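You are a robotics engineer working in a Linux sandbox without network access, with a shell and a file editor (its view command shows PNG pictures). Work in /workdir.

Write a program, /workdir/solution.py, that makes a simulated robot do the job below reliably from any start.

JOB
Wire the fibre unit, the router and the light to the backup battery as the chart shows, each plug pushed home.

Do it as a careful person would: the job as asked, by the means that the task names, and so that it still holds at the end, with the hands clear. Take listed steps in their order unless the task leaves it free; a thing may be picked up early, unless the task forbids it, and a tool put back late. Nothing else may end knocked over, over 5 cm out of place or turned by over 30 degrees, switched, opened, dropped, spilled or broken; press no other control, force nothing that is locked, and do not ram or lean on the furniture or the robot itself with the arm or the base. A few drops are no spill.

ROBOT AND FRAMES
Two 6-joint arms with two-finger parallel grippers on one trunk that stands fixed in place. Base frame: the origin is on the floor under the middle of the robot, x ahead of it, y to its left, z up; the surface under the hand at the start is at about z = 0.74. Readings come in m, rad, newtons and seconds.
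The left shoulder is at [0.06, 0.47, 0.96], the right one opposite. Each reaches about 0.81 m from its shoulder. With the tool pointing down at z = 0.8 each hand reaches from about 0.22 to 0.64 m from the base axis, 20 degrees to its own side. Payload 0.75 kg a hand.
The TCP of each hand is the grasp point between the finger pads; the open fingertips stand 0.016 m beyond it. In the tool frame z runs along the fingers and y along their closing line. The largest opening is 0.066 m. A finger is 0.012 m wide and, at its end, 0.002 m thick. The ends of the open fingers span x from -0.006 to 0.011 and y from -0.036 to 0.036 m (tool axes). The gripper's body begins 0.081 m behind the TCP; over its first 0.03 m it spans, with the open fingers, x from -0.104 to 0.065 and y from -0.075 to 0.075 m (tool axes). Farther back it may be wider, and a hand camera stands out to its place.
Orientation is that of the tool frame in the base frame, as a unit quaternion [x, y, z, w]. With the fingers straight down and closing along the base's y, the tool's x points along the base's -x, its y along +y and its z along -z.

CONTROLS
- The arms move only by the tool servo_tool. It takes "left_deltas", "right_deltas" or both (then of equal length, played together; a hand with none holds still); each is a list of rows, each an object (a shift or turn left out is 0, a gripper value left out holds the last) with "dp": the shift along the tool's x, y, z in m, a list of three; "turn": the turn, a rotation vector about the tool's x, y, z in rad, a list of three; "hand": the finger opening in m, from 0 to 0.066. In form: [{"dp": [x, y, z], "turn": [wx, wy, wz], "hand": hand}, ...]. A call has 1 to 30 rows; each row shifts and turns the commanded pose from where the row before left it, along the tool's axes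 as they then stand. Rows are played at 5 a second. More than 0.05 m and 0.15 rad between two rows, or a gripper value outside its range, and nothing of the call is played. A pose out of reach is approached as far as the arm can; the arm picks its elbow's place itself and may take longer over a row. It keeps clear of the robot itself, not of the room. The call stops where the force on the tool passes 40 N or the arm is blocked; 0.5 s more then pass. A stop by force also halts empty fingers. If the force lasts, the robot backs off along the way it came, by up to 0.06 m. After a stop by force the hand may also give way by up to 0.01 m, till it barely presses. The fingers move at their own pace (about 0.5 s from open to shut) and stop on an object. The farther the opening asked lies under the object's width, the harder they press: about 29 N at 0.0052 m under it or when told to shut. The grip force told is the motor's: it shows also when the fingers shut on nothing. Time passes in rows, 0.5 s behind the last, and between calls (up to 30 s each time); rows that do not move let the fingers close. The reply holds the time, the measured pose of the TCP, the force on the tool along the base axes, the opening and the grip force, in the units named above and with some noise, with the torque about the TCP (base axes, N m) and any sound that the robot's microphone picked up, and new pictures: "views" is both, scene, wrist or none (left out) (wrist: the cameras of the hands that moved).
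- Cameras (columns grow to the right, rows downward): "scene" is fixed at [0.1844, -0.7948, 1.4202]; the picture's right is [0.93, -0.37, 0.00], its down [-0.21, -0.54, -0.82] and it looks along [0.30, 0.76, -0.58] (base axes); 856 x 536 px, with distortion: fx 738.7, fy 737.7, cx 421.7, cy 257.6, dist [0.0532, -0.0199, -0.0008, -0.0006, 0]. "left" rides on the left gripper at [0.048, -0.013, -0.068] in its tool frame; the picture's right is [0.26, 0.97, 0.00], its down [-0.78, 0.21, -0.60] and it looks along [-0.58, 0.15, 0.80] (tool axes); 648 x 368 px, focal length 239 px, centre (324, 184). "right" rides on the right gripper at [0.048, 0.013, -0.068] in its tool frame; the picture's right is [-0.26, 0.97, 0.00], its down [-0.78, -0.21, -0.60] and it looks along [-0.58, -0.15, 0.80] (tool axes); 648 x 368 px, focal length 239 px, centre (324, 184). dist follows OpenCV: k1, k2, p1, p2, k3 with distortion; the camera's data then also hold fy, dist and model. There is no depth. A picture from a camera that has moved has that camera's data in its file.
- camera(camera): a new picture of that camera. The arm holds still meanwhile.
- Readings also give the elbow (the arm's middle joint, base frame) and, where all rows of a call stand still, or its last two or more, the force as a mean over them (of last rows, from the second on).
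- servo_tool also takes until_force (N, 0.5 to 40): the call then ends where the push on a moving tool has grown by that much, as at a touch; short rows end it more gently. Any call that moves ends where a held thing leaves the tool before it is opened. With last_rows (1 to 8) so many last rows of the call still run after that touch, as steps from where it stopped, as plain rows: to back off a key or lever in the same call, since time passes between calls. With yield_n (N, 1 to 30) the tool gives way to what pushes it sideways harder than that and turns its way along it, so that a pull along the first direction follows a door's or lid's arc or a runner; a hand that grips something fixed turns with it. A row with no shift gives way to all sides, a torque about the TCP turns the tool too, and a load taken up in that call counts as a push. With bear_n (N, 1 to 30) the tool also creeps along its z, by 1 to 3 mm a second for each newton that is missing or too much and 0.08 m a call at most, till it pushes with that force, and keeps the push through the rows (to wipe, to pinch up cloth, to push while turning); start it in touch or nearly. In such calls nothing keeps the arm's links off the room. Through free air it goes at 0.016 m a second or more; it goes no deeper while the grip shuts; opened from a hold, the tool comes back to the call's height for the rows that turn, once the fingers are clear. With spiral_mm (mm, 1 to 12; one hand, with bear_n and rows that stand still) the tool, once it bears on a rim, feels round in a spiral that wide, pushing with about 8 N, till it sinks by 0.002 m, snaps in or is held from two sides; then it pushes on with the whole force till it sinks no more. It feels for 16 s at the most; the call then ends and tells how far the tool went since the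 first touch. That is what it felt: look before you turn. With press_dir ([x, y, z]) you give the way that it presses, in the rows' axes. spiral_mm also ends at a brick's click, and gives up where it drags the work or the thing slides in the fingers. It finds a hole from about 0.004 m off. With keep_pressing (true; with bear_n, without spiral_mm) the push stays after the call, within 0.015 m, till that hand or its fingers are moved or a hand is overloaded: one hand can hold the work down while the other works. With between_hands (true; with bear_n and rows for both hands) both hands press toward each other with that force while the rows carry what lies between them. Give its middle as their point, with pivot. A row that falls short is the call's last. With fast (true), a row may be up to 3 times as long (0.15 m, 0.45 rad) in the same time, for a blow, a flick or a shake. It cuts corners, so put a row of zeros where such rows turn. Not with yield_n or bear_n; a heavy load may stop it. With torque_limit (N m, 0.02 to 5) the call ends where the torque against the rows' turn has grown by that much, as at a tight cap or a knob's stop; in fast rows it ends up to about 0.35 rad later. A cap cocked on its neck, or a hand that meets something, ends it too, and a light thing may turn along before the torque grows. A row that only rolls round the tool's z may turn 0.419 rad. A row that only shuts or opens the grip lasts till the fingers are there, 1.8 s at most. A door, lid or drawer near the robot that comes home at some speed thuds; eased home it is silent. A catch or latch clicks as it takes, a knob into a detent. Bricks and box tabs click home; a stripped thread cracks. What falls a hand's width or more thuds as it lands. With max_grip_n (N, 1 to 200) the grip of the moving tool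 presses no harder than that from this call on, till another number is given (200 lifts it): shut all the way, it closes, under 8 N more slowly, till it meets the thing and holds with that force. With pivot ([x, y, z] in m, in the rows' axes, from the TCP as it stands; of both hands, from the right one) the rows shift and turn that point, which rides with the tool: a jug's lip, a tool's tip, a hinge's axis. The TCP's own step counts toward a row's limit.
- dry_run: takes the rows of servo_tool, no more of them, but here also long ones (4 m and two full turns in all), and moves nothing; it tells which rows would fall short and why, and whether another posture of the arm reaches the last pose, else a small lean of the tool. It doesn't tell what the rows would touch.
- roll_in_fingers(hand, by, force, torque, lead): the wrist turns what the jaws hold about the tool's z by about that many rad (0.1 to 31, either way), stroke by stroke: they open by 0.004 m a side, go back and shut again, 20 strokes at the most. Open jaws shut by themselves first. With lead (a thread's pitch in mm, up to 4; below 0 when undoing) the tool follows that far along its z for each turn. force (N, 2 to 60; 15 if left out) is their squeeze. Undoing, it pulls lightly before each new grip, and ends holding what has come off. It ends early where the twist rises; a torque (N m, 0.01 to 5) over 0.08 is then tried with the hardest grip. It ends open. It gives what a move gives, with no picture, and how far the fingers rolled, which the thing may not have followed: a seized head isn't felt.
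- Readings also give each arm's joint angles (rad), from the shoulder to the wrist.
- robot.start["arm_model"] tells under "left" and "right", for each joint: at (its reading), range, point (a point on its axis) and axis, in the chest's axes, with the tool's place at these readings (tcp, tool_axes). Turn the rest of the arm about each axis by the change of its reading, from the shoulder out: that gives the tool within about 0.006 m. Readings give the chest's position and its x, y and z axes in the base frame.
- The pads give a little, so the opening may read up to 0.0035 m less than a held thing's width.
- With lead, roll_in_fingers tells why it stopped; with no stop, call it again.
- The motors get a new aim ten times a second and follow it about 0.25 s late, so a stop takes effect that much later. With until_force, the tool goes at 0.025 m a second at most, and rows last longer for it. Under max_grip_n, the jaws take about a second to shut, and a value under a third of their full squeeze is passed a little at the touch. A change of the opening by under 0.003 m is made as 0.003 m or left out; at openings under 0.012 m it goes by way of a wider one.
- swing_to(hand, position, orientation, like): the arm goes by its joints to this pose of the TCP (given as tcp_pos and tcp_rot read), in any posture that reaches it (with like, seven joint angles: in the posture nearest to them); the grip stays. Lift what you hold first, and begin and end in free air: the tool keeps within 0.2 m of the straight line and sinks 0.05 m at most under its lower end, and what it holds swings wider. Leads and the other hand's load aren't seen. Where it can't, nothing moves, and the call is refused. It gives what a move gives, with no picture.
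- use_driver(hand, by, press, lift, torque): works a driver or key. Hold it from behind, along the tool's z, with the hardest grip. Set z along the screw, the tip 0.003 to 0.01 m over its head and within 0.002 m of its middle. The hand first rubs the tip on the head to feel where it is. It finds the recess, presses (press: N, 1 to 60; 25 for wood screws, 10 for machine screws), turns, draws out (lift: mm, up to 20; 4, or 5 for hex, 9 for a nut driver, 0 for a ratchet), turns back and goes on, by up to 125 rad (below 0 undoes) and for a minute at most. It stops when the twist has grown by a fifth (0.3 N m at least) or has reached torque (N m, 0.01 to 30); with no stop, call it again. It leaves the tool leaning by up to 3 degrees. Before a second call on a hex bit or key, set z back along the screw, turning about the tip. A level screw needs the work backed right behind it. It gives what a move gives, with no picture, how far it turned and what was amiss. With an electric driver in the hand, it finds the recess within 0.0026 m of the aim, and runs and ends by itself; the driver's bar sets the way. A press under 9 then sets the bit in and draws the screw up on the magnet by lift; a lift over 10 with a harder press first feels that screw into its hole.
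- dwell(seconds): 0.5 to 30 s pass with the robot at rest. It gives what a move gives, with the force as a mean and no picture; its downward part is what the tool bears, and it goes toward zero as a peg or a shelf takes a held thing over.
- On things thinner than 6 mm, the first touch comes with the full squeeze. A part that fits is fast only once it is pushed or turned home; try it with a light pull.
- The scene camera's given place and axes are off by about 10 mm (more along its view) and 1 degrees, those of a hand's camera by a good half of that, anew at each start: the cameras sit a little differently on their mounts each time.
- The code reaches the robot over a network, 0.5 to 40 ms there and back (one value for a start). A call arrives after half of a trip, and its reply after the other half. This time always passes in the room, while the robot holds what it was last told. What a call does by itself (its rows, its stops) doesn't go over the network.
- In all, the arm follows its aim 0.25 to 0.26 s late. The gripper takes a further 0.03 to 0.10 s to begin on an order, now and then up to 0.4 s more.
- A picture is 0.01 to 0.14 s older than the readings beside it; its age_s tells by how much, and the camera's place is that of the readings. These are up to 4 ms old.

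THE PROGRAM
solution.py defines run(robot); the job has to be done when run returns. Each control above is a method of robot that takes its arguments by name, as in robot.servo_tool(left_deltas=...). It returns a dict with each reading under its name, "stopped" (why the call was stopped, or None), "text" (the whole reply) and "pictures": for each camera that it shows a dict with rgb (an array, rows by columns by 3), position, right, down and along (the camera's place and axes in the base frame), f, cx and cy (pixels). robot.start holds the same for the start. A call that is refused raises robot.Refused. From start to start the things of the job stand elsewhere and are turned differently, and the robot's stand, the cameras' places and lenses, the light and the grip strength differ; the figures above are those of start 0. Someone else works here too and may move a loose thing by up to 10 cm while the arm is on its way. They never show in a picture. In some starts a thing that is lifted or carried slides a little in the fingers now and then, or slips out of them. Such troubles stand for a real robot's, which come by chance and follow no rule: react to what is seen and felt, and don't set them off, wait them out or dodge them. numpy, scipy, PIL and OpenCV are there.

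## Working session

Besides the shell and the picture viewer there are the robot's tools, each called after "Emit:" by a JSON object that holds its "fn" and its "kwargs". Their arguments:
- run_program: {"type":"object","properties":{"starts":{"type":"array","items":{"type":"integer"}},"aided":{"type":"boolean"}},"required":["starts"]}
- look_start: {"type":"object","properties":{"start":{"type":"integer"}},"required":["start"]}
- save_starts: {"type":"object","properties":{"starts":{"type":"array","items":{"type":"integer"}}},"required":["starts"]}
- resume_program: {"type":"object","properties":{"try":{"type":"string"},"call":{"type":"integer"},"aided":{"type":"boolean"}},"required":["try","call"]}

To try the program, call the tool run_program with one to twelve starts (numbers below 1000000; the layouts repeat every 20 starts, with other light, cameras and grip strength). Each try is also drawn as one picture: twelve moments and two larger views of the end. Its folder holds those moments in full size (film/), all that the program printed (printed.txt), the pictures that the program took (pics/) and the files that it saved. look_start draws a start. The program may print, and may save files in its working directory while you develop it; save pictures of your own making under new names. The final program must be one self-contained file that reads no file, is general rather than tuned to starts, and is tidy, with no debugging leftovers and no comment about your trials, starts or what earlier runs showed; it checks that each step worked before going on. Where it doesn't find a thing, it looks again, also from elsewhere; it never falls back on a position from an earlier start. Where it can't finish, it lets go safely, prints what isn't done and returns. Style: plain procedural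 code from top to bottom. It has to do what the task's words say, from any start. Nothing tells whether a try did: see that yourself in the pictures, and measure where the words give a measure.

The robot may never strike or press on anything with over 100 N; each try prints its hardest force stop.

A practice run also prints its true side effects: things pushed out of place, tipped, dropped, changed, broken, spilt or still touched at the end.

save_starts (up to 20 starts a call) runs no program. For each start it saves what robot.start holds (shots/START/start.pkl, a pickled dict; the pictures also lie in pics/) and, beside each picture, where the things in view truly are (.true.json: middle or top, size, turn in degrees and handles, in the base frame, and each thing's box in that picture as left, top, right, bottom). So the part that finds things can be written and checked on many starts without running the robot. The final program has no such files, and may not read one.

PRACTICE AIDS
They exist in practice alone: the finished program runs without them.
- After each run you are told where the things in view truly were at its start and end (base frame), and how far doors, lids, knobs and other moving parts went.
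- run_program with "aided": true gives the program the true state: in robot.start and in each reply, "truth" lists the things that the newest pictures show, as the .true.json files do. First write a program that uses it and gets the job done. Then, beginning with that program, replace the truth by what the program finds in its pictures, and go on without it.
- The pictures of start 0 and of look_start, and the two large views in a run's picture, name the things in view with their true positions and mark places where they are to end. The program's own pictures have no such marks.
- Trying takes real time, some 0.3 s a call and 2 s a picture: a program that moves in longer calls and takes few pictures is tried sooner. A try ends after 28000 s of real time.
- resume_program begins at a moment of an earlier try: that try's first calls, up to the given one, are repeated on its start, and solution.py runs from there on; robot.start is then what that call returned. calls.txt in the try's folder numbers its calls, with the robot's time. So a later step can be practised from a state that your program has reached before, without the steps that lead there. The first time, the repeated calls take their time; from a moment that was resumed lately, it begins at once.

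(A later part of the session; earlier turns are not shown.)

View /workdir/tmp/w.png

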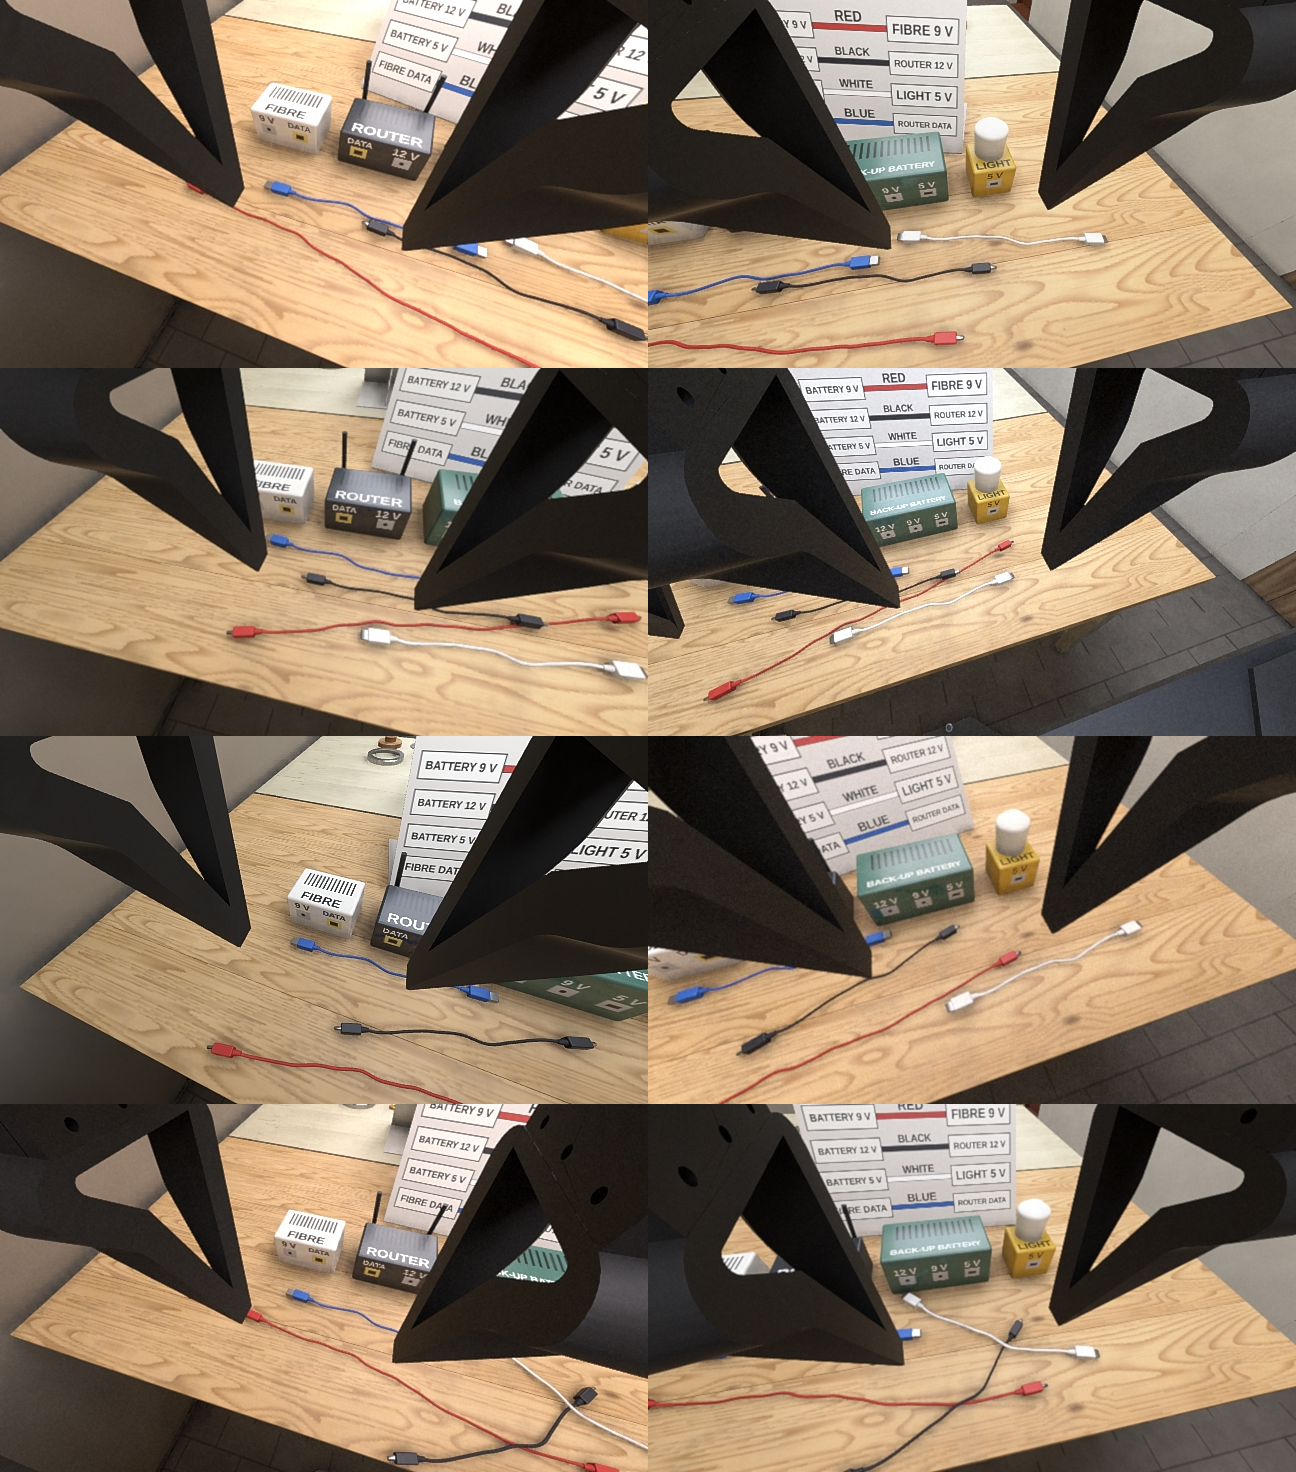

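View /workdir/tmp/z.png

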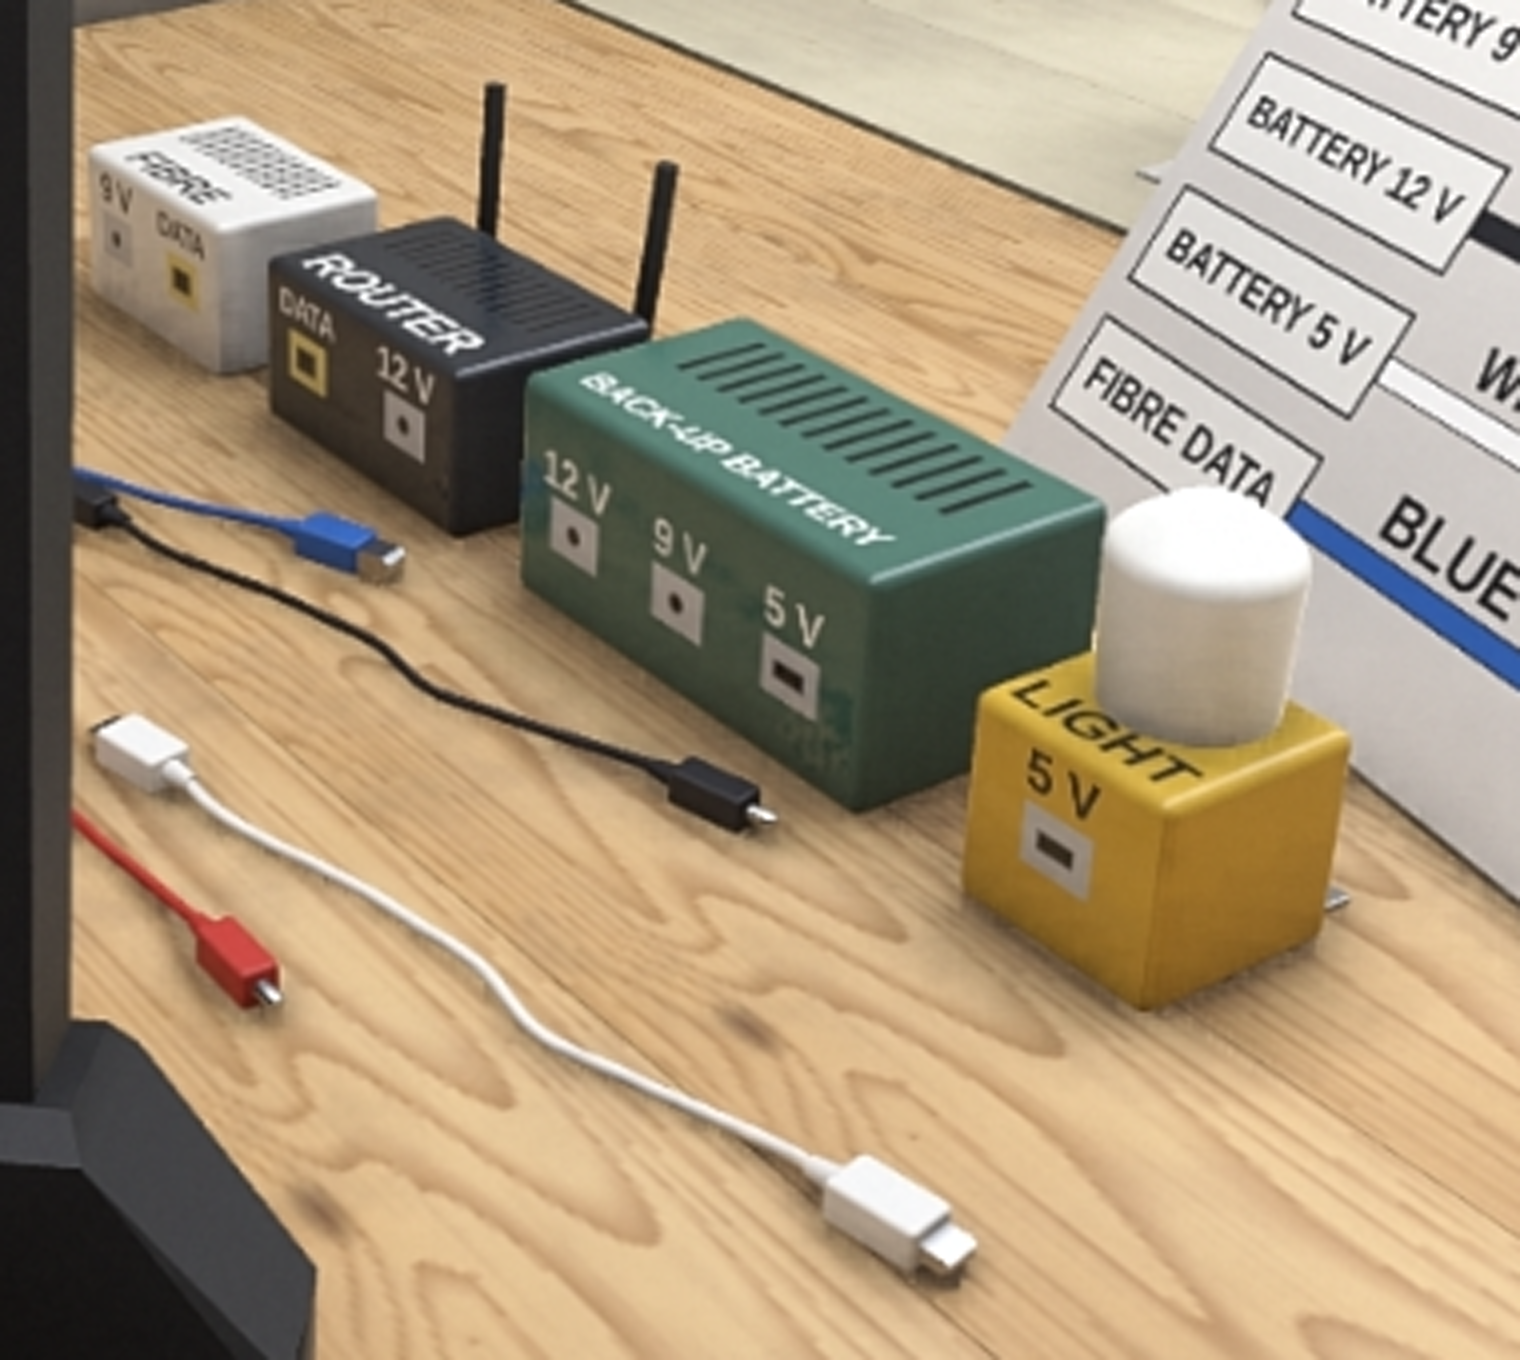

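```bash
cd /workdir; mkdir -p dev
cat > dev/lib0.py <<'E'
import pickle, time
import numpy as np, cv2
from scipy.spatial.transform import Rotation as Rot
np.set_printoptions(precision=4, suppress=True, linewidth=200)
LOG = []
def pose(r, h):
    return np.array(r[h + '_tcp_pos']), Rot.from_quat(r[h + '_tcp_rot']).as_matrix()
def tool_rot(yaw, tilt, roll=0.0):
    down = np.diag([-1., 1., -1.])
    return Rot.from_euler('ZXY', [yaw, roll, -tilt]).as_matrix() @ down
def rows_to(p0, R0, p1, R1, step=0.04, turn=0.13, hand=None):
    rv = Rot.from_matrix(R0.T @ R1).as_rotvec()
    n = int(max(1, np.ceil(np.linalg.norm(p1 - p0) / step), np.ceil(np.linalg.norm(rv) / turn)))
    rows = []; R = R0
    for i in range(n):
        row = {'dp': (R.T @ (p1 - p0) / n).tolist(), 'turn': (rv / n).tolist()}
        if hand is not None: row['hand'] = hand
        rows.append(row); R = R @ Rot.from_rotvec(rv / n).as_matrix()
    return rows
S = {}
def call(robot, name, **kw):
    t = time.time()
    r = getattr(robot, name)(**kw)
    LOG.append((name, kw, r))
    if 'left_tcp_pos' in r: S['r'] = r
    r['real'] = time.time() - t
    return r
def show(tag, r, h):
    p, R = pose(r, h)
    print(tag, 't', r['clock'], 'real %.1f' % r['real'], 'p', p, 'zyx', np.degrees(Rot.from_matrix(R @ np.diag([-1., 1., -1.])).as_euler('ZXY')).round(1), 'F', r[h + '_contact_force'], 'w', r[h + '_grip_width'], r[h + '_grip_force'], r['stopped'])
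def move(robot, h, p, R, hand=None, step=0.04, **kw):
    p0, R0 = pose(S['r'], h)
    rows = rows_to(p0, R0, np.array(p, float), R, hand=hand, step=step)
    return call(robot, 'servo_tool', **{h + '_deltas': rows}, **kw)
def dump():
    pickle.dump(LOG, open('log.pkl', 'wb'))
E
cat > dev/e1.py <<'E'
def run(robot):
    S['r'] = robot.start
    LOG.append(('start', {}, robot.start))
    import os; print(os.getcwd(), os.cpu_count())
    h = 'left'
    r = move(robot, h, [0.36, 0.2, 0.90], tool_rot(0, 0.3), views='wrist'); show('a', r, h); print(r['text'])
    for i in range(3):
        r = call(robot, 'servo_tool', left_deltas=[{}]); show('zero', r, h)
    r = call(robot, 'dwell', seconds=2); show('dwell', r, h); print(r['text'])
    for d in [0.001, 0.001, 0.001, 0.002, 0.002, -0.002, -0.002, -0.002, 0.005, -0.005]:
        r = call(robot, 'servo_tool', left_deltas=[{'dp': [0, d, 0]}]); show('y%+.3f' % d, r, h)
    for d in [0.001, 0.001, 0.001, 0.002, 0.002, -0.002, -0.002, -0.002, 0.005, -0.005]:
        r = call(robot, 'servo_tool', left_deltas=[{'dp': [0, 0, d]}]); show('z%+.3f' % d, r, h)
    for p, tl in [([0.45, 0.2, 0.85], 0.5), ([0.48, 0.2, 0.80], 0.5), ([0.48, 0.1, 0.80], 0.5), ([0.46, 0.03, 0.82], 0.5), ([0.35, 0.25, 0.95], 0.0)]:
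        r = move(robot, h, p, tool_rot(0, tl), views='wrist'); show(str(p), r, h)
    for w in [0.04, 0.02, 0.0]:
        r = call(robot, 'servo_tool', left_deltas=[{'hand': w}], views='wrist'); show(str(w), r, h)
    h = 'right'
    for p, tl in [([0.40, -0.1, 0.88], 0.5), ([0.46, -0.05, 0.81], 0.5), ([0.47, -0.13, 0.80], 0.5), ([0.47, -0.26, 0.80], 0.5)]:
        r = move(robot, h, p, tool_rot(0, tl), views='both'); show(str(p), r, h)
    r = call(robot, 'camera', camera='left'); print(r['text'], r.keys())
    r = call(robot, 'dry_run', right_deltas=[{'dp': [0, 0.4, 0]}]); print(r['text'], r.keys())
    dump()
E
cat dev/lib0.py dev/e1.py > solution.py
```

```text
(no output)
```

Emit:
{"fn": "run_program", "kwargs": {"starts": [0], "aided": true}}

```text
start 0: the program ran to its end; ended at 35 s after 39 calls; force stops 0; side effects: none; picture: runs/002_start0/film.png
truly, at the start (base frame, m): blue lead middle [0.396, 0.12, 0.743]; blue plug middle [0.381, 0.257, 0.746], turned 6.0 degrees; blue plug middle [0.411, -0.016, 0.746], turned -174.0 degrees; black lead middle [0.436, -0.028, 0.743]; black plug middle [0.468, 0.114, 0.746], turned -12.0 degrees; black plug middle [0.405, -0.171, 0.746], turned 168.0 degrees; red lead middle [0.337, 0.008, 0.742]; red plug middle [0.289, 0.26, 0.746], turned 11.0 degrees; red plug middle [0.384, -0.243, 0.746], turned -169.0 degrees; white lead middle [0.44, -0.108, 0.744]; white plug middle [0.439, 0.037, 0.747], turned 6.0 degrees; white plug middle [0.427, -0.253, 0.746], turned 173.0 degrees
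truly, at the end (base frame, m): blue lead middle [0.396, 0.12, 0.743]; blue plug middle [0.381, 0.257, 0.746], turned 6.0 degrees; blue plug middle [0.411, -0.016, 0.746], turned -174.0 degrees; black lead middle [0.436, -0.028, 0.743]; black plug middle [0.468, 0.114, 0.746], turned -12.0 degrees; black plug middle [0.405, -0.171, 0.746], turned 168.0 degrees; red lead middle [0.337, 0.008, 0.742]; red plug middle [0.289, 0.26, 0.746], turned 11.0 degrees; red plug middle [0.384, -0.243, 0.746], turned -169.0 degrees; white lead middle [0.44, -0.108, 0.744]; white plug middle [0.439, 0.037, 0.747], turned 6.0 degrees; white plug middle [0.427, -0.253, 0.746], turned 173.0 degrees; wiring chart middle [0.77, -0.206, 0.873], turned -80.0 degrees
.4 real 0.4 p [0.3593 0.2014 0.8965] zyx [ -0.1   0.1 -16.8] F [-1.5, 1.6, -0.4] w 0.0659 0.0 None
z+0.002 t 17.1 real 0.8 p [0.3605 0.2002 0.8969] zyx [ -0.   -0.2 -17.1] F [-1.9, 1.5, 1.8] w 0.0659 0.1 None
z-0.002 t 17.9 real 0.4 p [0.3606 0.2002 0.8969] zyx [ -0.   -0.2 -17.1] F [-1.7, 1.4, -1.9] w 0.0659 0.0 None
z-0.002 t 18.6 real 0.4 p [0.36   0.2007 0.8968] zyx [ -0.   0. -17.] F [-1.0, 1.2, -2.0] w 0.0659 0.0 None
z-0.002 t 19.3 real 0.4 p [0.3595 0.2016 0.8968] zyx [  0.    0.2 -16.8] F [-1.3, 2.3, -3.0] w 0.0659 0.0 None
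z+0.005 t 20.0 real 0.4 p [0.3599 0.2008 0.897 ] zyx [ -0.    0.  -16.9] F [-1.8, 2.0, 0.1] w 0.0659 0.1 None
z-0.005 t 20.8 real 0.4 p [0.3596 0.2013 0.897 ] zyx [  0.    0.2 -16.8] F [0.4, 1.2, -3.0] w 0.0659 0.1 None
[0.45, 0.2, 0.85] t 21.9 real 1.0 p [0.4459 0.1988 0.8569] zyx [  0.3  -0.3 -28.5] F [-6.5, 4.9, 1.5] w 0.0659 0.1 None
[0.48, 0.2, 0.8] t 22.8 real 0.9 p [0.483  0.1991 0.8016] zyx [ -0.3  -0.1 -29.1] F [-6.4, 5.3, 2.8] w 0.0659 0.1 None
[0.48, 0.1, 0.8] t 23.9 real 0.9 p [0.4826 0.1025 0.8004] zyx [  0.1  -0.5 -29.1] F [-7.3, 8.6, 1.6] w 0.0659 0.0 None
[0.46, 0.03, 0.82] t 24.9 real 0.8 p [0.4608 0.0306 0.8191] zyx [  0.    0.5 -28.5] F [-7.7, 11.8, 1.9] w 0.0659 0.0 None
[0.35, 0.25, 0.95] t 26.8 real 1.3 p [0.353  0.2475 0.9405] zyx [-0.2  0.1  0.3] F [6.9, -6.3, -1.0] w 0.0659 0.1 None
0.04 t 27.8 real 0.8 p [0.3519 0.2485 0.9406] zyx [-0.1  0.1  0.5] F [7.2, -6.0, -1.8] w 0.0402 0.0 None
0.02 t 28.7 real 0.9 p [0.3517 0.2489 0.9406] zyx [-0.1  0.2  0.5] F [6.4, -7.3, -1.6] w 0.0199 0.1 None
0.0 t 29.6 real 0.8 p [0.3512 0.249  0.9408] zyx [-0.1  0.2  0.6] F [3.7, -2.1, -2.4] w 0.0 22.3 None
[0.4, -0.1, 0.88] t 31.6 real 2.0 p [ 0.3999 -0.1005  0.8864] zyx [ -0.6   0.1 -28.2] F [-2.4, -3.9, 2.1] w 0.0659 0.0 None
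[0.46, -0.05, 0.81] t 32.7 real 1.7 p [ 0.4588 -0.0501  0.8079] zyx [  0.3   0.1 -29. ] F [-6.6, -9.7, 2.2] w 0.0659 0.1 None
[0.47, -0.13, 0.8] t 33.9 real 1.6 p [ 0.4684 -0.131   0.781 ] zyx [  0.   -1.4 -27.3] F [7.4, 9.1, -5.4] w 0.0659 0.1 None
[0.47, -0.26, 0.8] t 35.2 real 1.6 p [ 0.4713 -0.2546  0.8022] zyx [ -0.2   0.8 -28.6] F [7.0, 5.6, -6.0] w 0.0659 0.0 None
taken dict_keys(['stopped', 'text', 'taken', 'truth', 'pictures', 'real'])
right hand would fall short: row 1 (row 1: joint 2 at its end (1 is at the shoulder); short by 0.092 m and 0.0 rad; no clear posture reaches the last pose from here) dict_keys(['stopped', 'text', 'right hand would fall short', 'truth', 'pictures', 'real'])
```

```bash
cd /workdir; ls runs/002_start0 runs/002_start0/*/; cat runs/002_start0/printed.txt | cut -c1-900 | head -70; head -5 runs/002_start0/calls.txt
```

```text
runs/002_start0:
calls.txt
film
film.png
log.pkl
pics
printed.txt
solution.py

runs/002_start0/film/:
00_0s.png
01_6s.png
02_11s.png
03_16s.png
04_22s.png
05_28s.png
06_28s.png
07_32s.png
08_33s.png
09_34s.png
10_35s.png
11_35s.png

runs/002_start0/pics/:
000_left.json
000_left.png
000_right.json
000_right.png
000_scene.json
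000_scene.png
001_left.json
001_left.png
029_left.json
029_left.png
031_left.json
031_left.png
032_left.json
032_left.png
033_left.json
033_left.png
034_left.json
034_left.png
035_left.json
035_left.png
037_left.json
037_left.png
038_left.json
038_left.png
039_right.json
039_right.png
039_scene.json
039_scene.png
040_right.json
040_right.png
040_scene.json
040_scene.png
041_right.json
041_right.png
041_scene.json
041_scene.png
042_right.json
042_right.png
042_scene.json
042_scene.png
043_left.json
043_left.png
/workdir/runs/002_start0 2
a t 1.6 real 1.4 p [0.3599 0.1974 0.8953] zyx [ -0.    0.6 -16.2] F [5.9, -8.5, -1.2] w 0.0659 0.0 None
clock: 1.6
left_tcp_pos: [0.3599, 0.1974, 0.8953]
left_tcp_rot: [0.001, 0.99, 0.005, 0.141]
left_contact_force: [5.9, -8.5, -1.2]
left_torque: [0.21, 0.23, 0.08]
left_grip_width: 0.0659
left_grip_force: 0.0
left_joint angles: [0.843, 0.178, 0.0, 1.944, -0.286, 0.855, 1.009]
left_elbow: [0.134, 0.387, 1.245]
right_tcp_pos: [0.2991, -0.1904, 1.1149]
right_tcp_rot: [-0.001, 1.0, -0.003, -0.002]
right_contact_force: [0.4, 1.8, 1.6]
right_torque: [-0.06, 0.16, -0.01]
right_grip_width: 0.0659
right_grip_force: 0.0
right_joint angles: [0.864, 0.052, 0.0, 1.323, -0.002, 1.773, 0.862]
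right_elbow: [0.109, -0.413, 1.2559]
left joints allow a turn about the tool's z of: [4.014, -1.92]
chest position: [0.0, 0.0, 0.9599]
chest axes: [[1.0, 0.0, 0.0], [0.0, 1.0, 0.0], [0.0, 0.0, 1.0]]
zero t 2.3 real 0.4 p [0.3604 0.1979 0.8955] zyx [ -0.    0.7 -16.3] F [6.5, -7.9, -1.9] w 0.0659 0.1 None
zero t 3.0 real 0.4 p [0.3603 0.1979 0.8955] zyx [ -0.    0.7 -16.3] F [4.9, -6.2, -1.3] w 0.0659 0.1 None
zero t 3.7 real 0.4 p [0.3602 0.1983 0.8956] zyx [ -0.    0.7 -16.3] F [5.9, -7.1, -2.7] w 0.0659 0.0 None
dwell t 6.2 real 1.2 p [0.36   0.1985 0.8956] zyx [ -0.    0.6 -16.3] F [5.4, -5.6, -1.3] w 0.0659 0.1 None
clock: 6.2
left_tcp_pos: [0.36, 0.1985, 0.8956]
left_tcp_rot: [0.001, 0.99, 0.005, 0.142]
left_contact_force: [5.4, -5.6, -1.3]
left_mean force: [5.5, -6.06, -1.26]
left_torque: [0.12, 0.13, 0.05]
left_grip_width: 0.0659
left_grip_force: 0.1
left_joint angles: [0.843, 0.176, 0.0, 1.948, -0.291, 0.855, 1.012]
left_elbow: [0.134, 0.387, 1.245]
right_tcp_pos: [0.2991, -0.1905, 1.1148]
right_tcp_rot: [-0.001, 1.0, -0.004, -0.002]
right_contact_force: [-0.3, 1.8, 1.2]
right_mean force: [0.77, 0.8, 1.15]
right_torque: [-0.01, 0.14, -0.03]
right_grip_width: 0.0659
right_grip_force: 0.0
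right_joint angles: [0.864, 0.052, 0.0, 1.325, -0.002, 1.773, 0.862]
right_elbow: [0.109, -0.413, 1.2559]
chest position: [0.0, 0.0, 0.9599]
chest axes: [[1.0, 0.0, 0.0], [0.0, 1.0, 0.0], [0.0, 0.0, 1.0]]
y+0.001 t 7.0 real 0.7 p [0.3599 0.1988 0.8955] zyx [ -0.    0.7 -16.3] F [6.1, -8.6, -0.8] w 0.0659 0.0 None
y+0.001 t 7.7 real 0.4 p [0.359  0.2003 0.8951] zyx [ -0.    0.7 -16.3] F [5.9, -8.3, -1.7] w 0.0659 0.1 None
y+0.001 t 8.4 real 0.4 p [0.3591 0.2014 0.895 ] zyx [  0.1   0.7 -16.3] F [7.1, -8.1, -1.4] w 0.0659 0.1 None
y+0.002 t 9.2 real 0.4 p [0.3594 0.2026 0.8947] zyx [  0.1   0.6 -16.3] F [6.4, -9.0, -1.1] w 0.0659 0.1 None
y+0.002 t 9.9 real 0.4 p [0.3595 0.2047 0.8948] zyx [  0.1   0.6 -16.3] F [6.2, -7.3, -0.8] w 0.0659 0.0 None
y-0.002 t 10.6 real 0.4 p [0.3594 0.2048 0.8949] zyx [  0.1   0.6 -16.3] F [4.3, -4.1, -3.0] w 0.0659 0.0 None
y-0.002 t 11.3 real 0.4 p [0.3593 0.2045 0.895 ] zyx [  0.1   0.6 -16.3] F [2.2, -1.5, -3.0] w 0.0659 0.1 None
y-0.002 t 12.1 real 0.6 p [0.3583 0.2031 0.8957] zyx [ -0.    0.5 -16.4] F [-1.3, 2.5, -4.2] w 0.0659 0.1 None
y+0.005 t 12.8 real 0.4 p [0.3591 0.2046 0.8947] zyx [  0.2   0.4 -16.4] F [5.9, -7.6, -1.2] w 0.0659 0.1 None
y-0.005 t 13.5 real 0.4 p [0.3584 0.2028 0.8953] zyx [  0.    0.3 -16.4] F [-1.4, 2.9, -3.9] w 0.0659 0.1 None
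z+0.001 t 14.2 real 0.4 p [0.3585 0.2026 0.8956] zyx [  0.    0.3 -16.6] F [-1.0, 2.1, -4.2] w 0.0659 0.1 None
z+0.001 t 14.9 real 0.4 p [0.3587 0.2025 0.8959] zyx [  0.    0.3 -16.6] F [-4.2, 3.4, -2.3] w 0.0659 0.2 None
z+0.001 t 15.7 real 0.4 p [0.3588 0.2023 0.8961] zyx [  0.    0.2 -16.6] F [-1.8, 2.8, -1.2] w 0.0659 0.1 None
z+0.002 t 16.4 real 0.4 p [0.3593 0.2014 0.8965] zyx [ -0.1   0.1 -16.8] F [-1.5, 1.6, -0.4] w 0.0659 0.0 None
z+0.002 t 17.1 real 0.8 p [0.3605 0.2002 0.8969] zyx [ -0.   -0.2 -17.1] F [-1.9, 1.5, 1.8] w 0.0659 0.1 None
z-0.002 t 17.9 real 0.4 p [0.3606 0.2002 0.8969] zyx [ -0.   -0.2 -17.1] F [-1.7, 1.4, -1.9] w 0.0659 0.0 None
z-0.002 t 18.6 real 0.4 p [0.36   0.2007 0.8968] zyx [ -0.   0. -17.] F [-1.0, 1.2, -2.0] w 0.0659 0.0 None
z-0.002 t 19.3 real 0.4 p [0.3595 0.2016 0.8968] zyx [  0.    0.2 -16.8] F [-1.3, 2.3, -3.0] w 0.0659 0.0 None
z+0.005 t 20.0 real 0.4 p [0.3599 0.2008 0.897 ] zyx [ -0.    0.  -16.9] F [-1.8, 2.0, 0.1] w 0.0659 0.1 None
z-0.005 t 20.8 real 0.4 p [0.3596 0.2013 0.897 ] zyx [  0.    0.2 -16.8] F [0.4, 1.2, -3.0] w 0.0659 0.1 None
[0.45, 0.2, 0.85] t 21.9 real 1.0 p [0.4459 0.1988 0.8569] zyx [  0.3  -0.3 -28.5] F [-6.5, 4.9, 1.5] w 0.0659 0.1 None
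[0.48, 0.2, 0.8] t 22.8 real 0.9 p [0.483  0.1991 0.8016] zyx [ -0.3  -0.1 -29.1] F [-6.4, 5.3, 2.8] w 0.0659 0.1 None
[0.48, 0.1, 0.8] t 23.9 real 0.9 p [0.4826 0.1025 0.8004] zyx [  0.1  -0.5 -29.1] F [-7.3, 8.6, 1.6] w 0.0659 0.0 None
1 1.6 s servo_tool
2 2.3 s servo_tool
3 3.0 s servo_tool
4 3.7 s servo_tool
5 6.2 s dwell
```

```bash
cd /workdir; cat > dev/mont.py <<'E'
import sys,cv2,numpy as np
# usage: mont.py out cols scale files...
out,cols,sc=sys.argv[1],int(sys.argv[2]),float(sys.argv[3])
ims=[]
for f in sys.argv[4:]:
    im=cv2.imread(f)
    if ('left' in f or 'right' in f) and im.shape[:2]==(368,648): im=im[::-1,::-1].copy()
    im=cv2.resize(im,(int(648*sc),int(368*sc)),interpolation=cv2.INTER_CUBIC if sc>1 else cv2.INTER_AREA)
    cv2.putText(im,f.split('/')[-1][:-4],(4,14),0,0.5,(0,255,255),1)
    ims.append(im)
while len(ims)%cols: ims.append(ims[0]*0)
cv2.imwrite(out,np.vstack([np.hstack(ims[i:i+cols]) for i in range(0,len(ims),cols)]))
E
cd runs/002_start0/pics; python3 /workdir/dev/mont.py /workdir/tmp/a.png 2 1.2 029_left.png 031_left.png 032_left.png 033_left.png 039_right.png 040_right.png 041_right.png 042_right.png 037_left.png 038_left.png
```

```text
(no output)
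```

View /workdir/tmp/a.png

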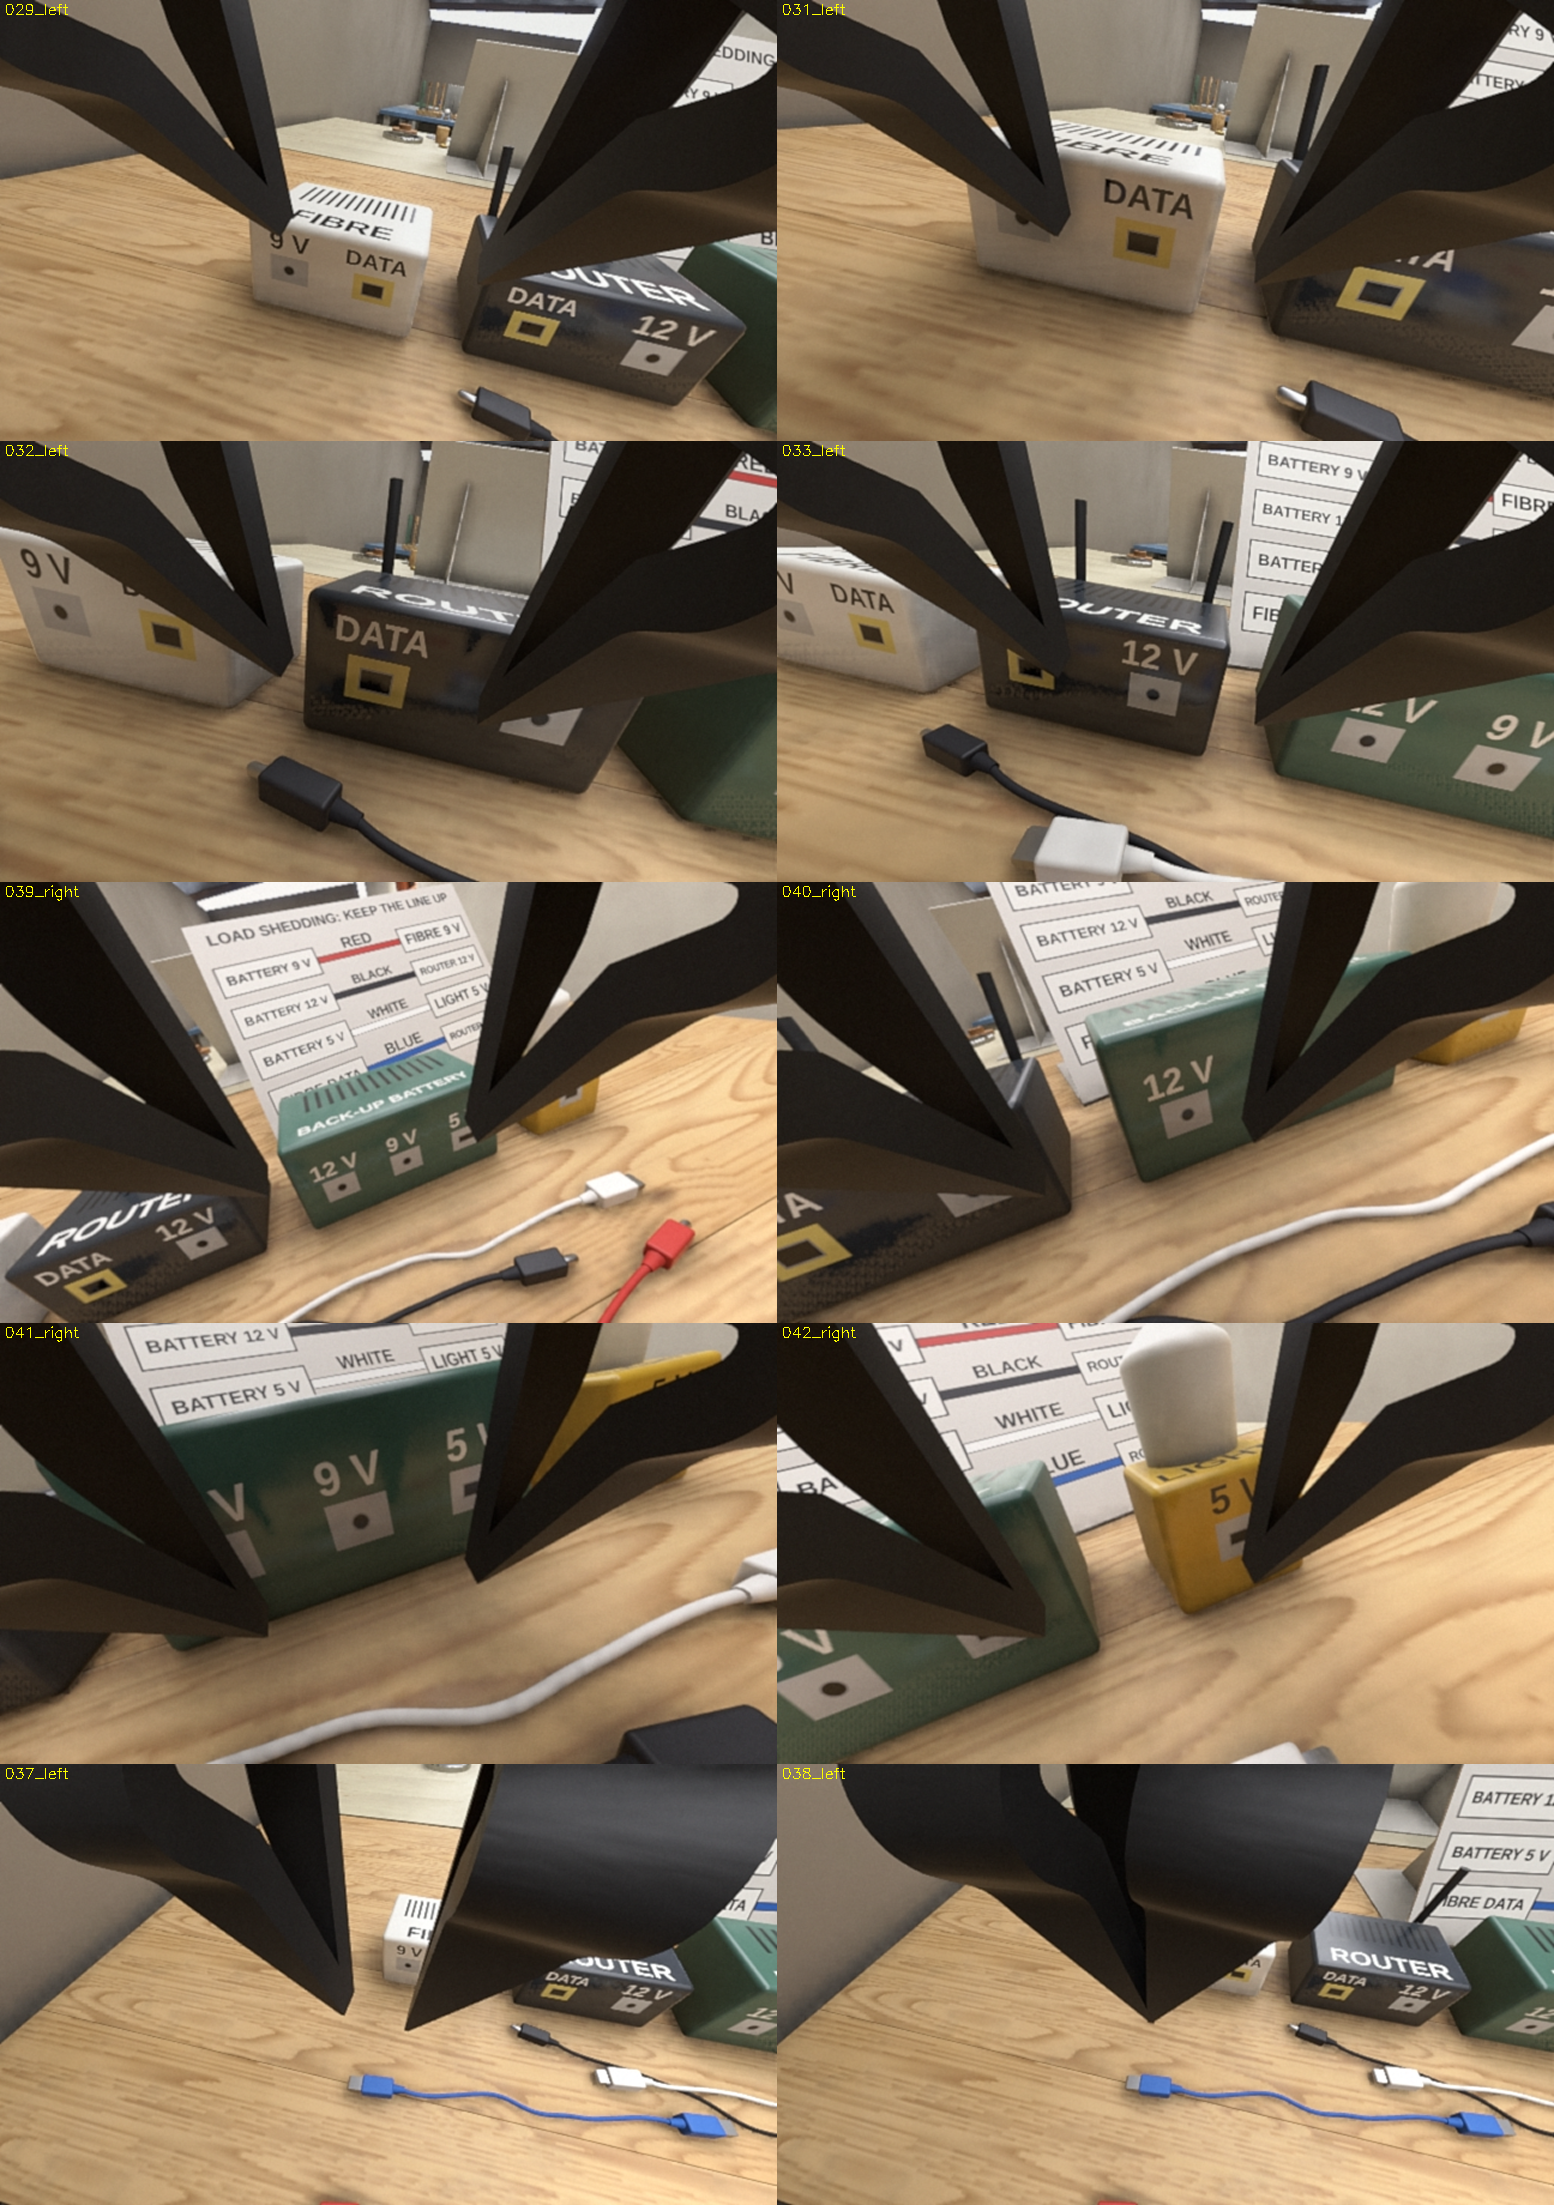

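```bash
cd /workdir; cat > dev/kin.py <<'E'
import pickle,numpy as np
from scipy.spatial.transform import Rotation as Rot
np.set_printoptions(precision=4, suppress=True, linewidth=200)
IDX=[0,1,3,4,5,6]
class Arm:
    def __init__(s,start,h):
        m=start['arm_model'][h]
        s.q0=np.array(m['at'])[IDX]; s.rng=np.array(m['range'])[IDX]
        c=np.array(start['chest position'])
        s.pt=np.array(m['point'])[IDX]+c; s.ax=np.array(m['axis'])[IDX]; s.ax/=np.linalg.norm(s.ax,axis=1)[:,None]
        s.p0=np.array(m['tcp'])+c
        R=np.array(m['tool_axes']).T
        s.R0=Rot.from_matrix(R).as_matrix()
    def fk(s,q):
        R=np.eye(3);t=np.zeros(3);A=[];P=[]
        for j in range(6):
            A.append(R@s.ax[j]);P.append(R@s.pt[j]+t)
            Rj=Rot.from_rotvec(s.ax[j]*(q[j]-s.q0[j])).as_matrix()
            t=t+R@(s.pt[j]-Rj@s.pt[j]);R=R@Rj
        p=R@s.p0+t
        A=np.array(A);P=np.array(P)
        J=np.vstack([np.cross(A,p-P).T,A.T])
        return p,R@s.R0,J
    def ik(s,p,R,q,it=30):
        q=np.array(q,float)
        for i in range(it):
            pp,RR,J=s.fk(q)
            e=np.r_[p-pp,Rot.from_matrix(R@RR.T).as_rotvec()]
            if np.abs(e).max()<1e-6:break
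            dq=np.linalg.solve(J.T@J+1e-6*np.eye(6),J.T@e)
            q=np.clip(q+dq/max(1,np.abs(dq).max()/0.3),s.rng[:,0],s.rng[:,1])
        return q,np.abs(e).max()
E
cat > tmp/a1.py <<'E'
import sys; sys.path.insert(0,'dev')
from kin import *
L=pickle.load(open('runs/002_start0/log.pkl','rb'))
st=L[0][2]
for h in ['left','right']:
    a=Arm(st,h)
    cp=np.array(st[h+'_tcp_pos']);cR=Rot.from_quat(st[h+'_tcp_rot']).as_matrix()
    for n,kw,r in L[1:]:
        if n!='servo_tool' or h+'_deltas' not in kw: continue
        for row in kw[h+'_deltas']:
            cp=cp+cR@np.array(row.get('dp',[0,0,0]));cR=cR@Rot.from_rotvec(row.get('turn',[0,0,0])).as_matrix()
        q=np.array(r[h+'_joint angles'])[IDX]
        p,R,J=a.fk(q)
        qc,e=a.ik(cp,cR,q)
        tau=J.T@np.r_[r[h+'_contact_force'],r[h+'_torque']]
        print(h[0],'fkerr',((p-r[h+'_tcp_pos'])*1e3).round(1),'c-m',((cp-r[h+'_tcp_pos'])*1e3).round(1),'e',((qc-q)*1e3).round(0),'tau',tau.round(2))
E
python3 tmp/a1.py
```

```text
l fkerr [ 0.2 -0.1  0.5] c-m [0.1 2.6 4.7] e [ -1. -21.  17. -13. -11.  12.] tau [ 0.86  0.14 -2.92  0.06 -1.7   0.02]
l fkerr [-0.3  0.2 -0.2] c-m [-0.4  2.1  4.5] e [ -1. -21.  15.  -9. -11.   9.] tau [ 0.49  0.36 -2.77 -0.08 -1.68  0.04]
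l fkerr [-0.2  0.2 -0.2] c-m [-0.3  2.1  4.5] e [ -1. -21.  15.  -9. -11.   9.] tau [ 0.43  0.26 -2.13 -0.02 -1.25  0.04]
l fkerr [-0.  -0.3  0.5] c-m [-0.2  1.7  4.4] e [ -1. -19.  15.  -9. -11.   9.] tau [ 0.45  0.75 -2.18 -0.   -1.47  0.03]
l fkerr [-0.3 -0.  -0.4] c-m [0.1 2.2 4.5] e [ -3. -21.  14.  -8. -11.   7.] tau [ 0.8  -0.07 -3.14  0.03 -1.75  0.05]
l fkerr [ 0.2  0.1 -0.2] c-m [1.  1.7 4.9] e [ -3. -20.  12.  -7. -11.   5.] tau [ 0.8   0.29 -2.79  0.02 -1.68  0.02]
l fkerr [-0.1 -0.4 -0.2] c-m [0.9 1.6 5. ] e [ -4. -20.  12.  -7. -10.   4.] tau [ 0.4   0.15 -3.08 -0.12 -1.75  0.04]
l fkerr [0.1 0.2 0.2] c-m [0.6 2.4 5.3] e [ -3. -21.  14.  -7. -11.   1.] tau [ 0.87  0.04 -3.21  0.05 -1.81  0.05]
l fkerr [-0.4  0.1 -0.2] c-m [0.5 2.3 5.2] e [ -4. -21.  13.  -7. -10.   2.] tau [ 0.44 -0.   -2.83 -0.1  -1.53  0.03]
l fkerr [-0.3 -0.  -0.3] c-m [0.6 0.2 5.1] e [ -0. -17.   7.  -7.  -8.   5.] tau [ 0.01  0.88 -1.14  0.   -0.97  0.07]
l fkerr [-0.1  0.2  0.4] c-m [ 0.7 -1.5  5. ] e [  3. -11.   1.  -7.  -5.   9.] tau [-0.13  1.01 -0.05  0.01 -0.42  0.01]
l fkerr [ 0.1 -0.4  0.3] c-m [ 1.7 -2.1  4.3] e [ 2. -7. -3. -8. -3.  8.] tau [-0.32  1.6   1.93  0.13  0.41 -0.01]
l fkerr [0.1 0.  0.4] c-m [0.9 1.4 5.3] e [ -2. -17.   9.  -7.  -7.   1.] tau [ 0.62  0.12 -2.75  0.   -1.58  0.03]
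l fkerr [-0.3  0.1  0.1] c-m [ 1.6 -1.8  4.7] e [ 2. -7. -5. -8. -1.  7.] tau [-0.44  1.49  1.96  0.15  0.47  0.03]
l fkerr [-0.4  0.3 -0.2] c-m [ 1.8 -1.6  3.4] e [ 2. -5. -5. -8. -4.  7.] tau [-0.29  1.61  1.79  0.14  0.35 -0.01]
l fkerr [-0.1 -0.2  0.1] c-m [ 1.9 -1.5  2.2] e [ 1. -2. -2. -9. -6.  6.] tau [0.08 1.34 2.62 0.38 1.15 0.02]
l fkerr [-0.2  0.  -0.1] c-m [ 2.1 -1.3  1. ] e [ 0. -0. -2. -9. -9.  6.] tau [-0.44  0.95  1.76  0.14  0.95  0.04]
l fkerr [ 0.   0.2 -0.3] c-m [ 2.2 -0.4 -1.3] e [ -1.   4.  -0.  -9. -10.   7.] tau [-0.19  0.57  1.16  0.15  0.72  0.05]
l fkerr [-0.3  0.4 -0.4] c-m [ 1.6  0.8 -3.6] e [-2.  9.  1. -8. -9.  4.] tau [-0.02 -0.28  0.6   0.08  0.69  0.01]
l fkerr [ 0.1 -0.1  0.2] c-m [ 0.9  0.8 -1.7] e [-1.  4.  2. -7. -3.  3.] tau [0.05 0.77 1.19 0.16 0.34 0.02]
l fkerr [-0.1 -0.7  0.2] c-m [0.9 0.3 0.3] e [-2. -0.  0. -5. -0.  2.] tau [-0.01  0.64  0.87  0.08  0.09 -0.02]
l fkerr [-0.3 -0.4  0. ] c-m [ 0.8 -0.6  2.2] e [-0. -5. -1. -4. -2.  1.] tau [-0.26  1.09  1.5   0.06  0.32 -0.01]
l fkerr [-0.4 -0.1 -0.1] c-m [ 1.9  0.2 -2.7] e [ -3.   7.   2.  -7. -13.   4.] tau [-0.19  0.41  1.19  0.07  0.81  0.01]
l fkerr [-0.4 -0.1 -0.2] c-m [ 0.7 -0.3  2. ] e [-0. -5. -1. -4. -2.  1.] tau [-0.35  0.95  0.81 -0.1  -0.05 -0.05]
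l fkerr [-0.2  0.   0. ] c-m [ 5.1  0.7 -4.2] e [ -8.  16.  -6. -21. -16.   9.] tau [-0.28  0.33  2.67  0.41  1.51  0.06]
l fkerr [-0.  -0.7  0.1] c-m [ 2.7  1.5 -5.5] e [ -6.  16.  -5. -15.  -7.  10.] tau [-0.68  0.13  2.58  0.3   1.54  0.06]
l fkerr [-0.1  0.5 -0.5] c-m [-0.  -1.  -6.1] e [  3.  19. -16.  -1.   9.  -4.] tau [-0.85  0.73  3.21  0.29  1.77 -0.01]
l fkerr [-0.2 -0.4 -0.2] c-m [-0.9 -1.8 -5.9] e [ 3. 14. -8. -1. -1.  2.] tau [-1.22  0.71  3.42  0.18  2.43 -0.05]
l fkerr [-0.  -0.2 -0.1] c-m [-3.   0.7  4.5] e [  4. -15.   3.  -2.  11.   6.] tau [ 0.29 -0.07 -2.88  0.1  -2.12  0.02]
l fkerr [-0.2  0.1  0.2] c-m [-1.9 -0.3  4.4] e [  5. -11.  -1.  -3.   8.   8.] tau [ 0.19  0.18 -2.72  0.05 -2.17 -0.03]
l fkerr [-0.  -0.3  0.2] c-m [-1.7 -0.7  4.4] e [  5. -11.  -1.  -3.   8.   8.] tau [ 0.68  0.12 -2.8   0.34 -2.19  0.03]
l fkerr [-0.1  0.   0. ] c-m [-1.2 -0.8  4.2] e [  5. -11.  -1.  -3.   4.   8.] tau [-0.19  0.48 -0.97 -0.12 -1.16 -0.02]
r fkerr [ 0.3 -0.2  0.4] c-m [-0.7  1.2 -6. ] e [  4.  10.  10. -15. -19.  12.] tau [-0.55 -0.5   1.    0.06  1.04  0.02]
r fkerr [ 0.1 -0.4 -0.4] c-m [ 0.4  1.8 -3.6] e [  1.  12. -11.   1.  -1.  -6.] tau [-1.22  0.6   3.14  0.36  2.23  0.09]
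r fkerr [-0.2 -0.1 -0.1] c-m [ 2.5  2.9 15.5] e [ -0. -35.  12.  -8. -12.   5.] tau [ 1.03  0.9  -2.64 -0.04 -1.81  0.11]
r fkerr [ 0.4 -0.2  0.2] c-m [ 1.4 -2.9 10.3] e [ -7. -31.  20. -27. -13.  13.] tau [ 0.66  1.51 -1.78  0.01 -1.09  0.09]
```

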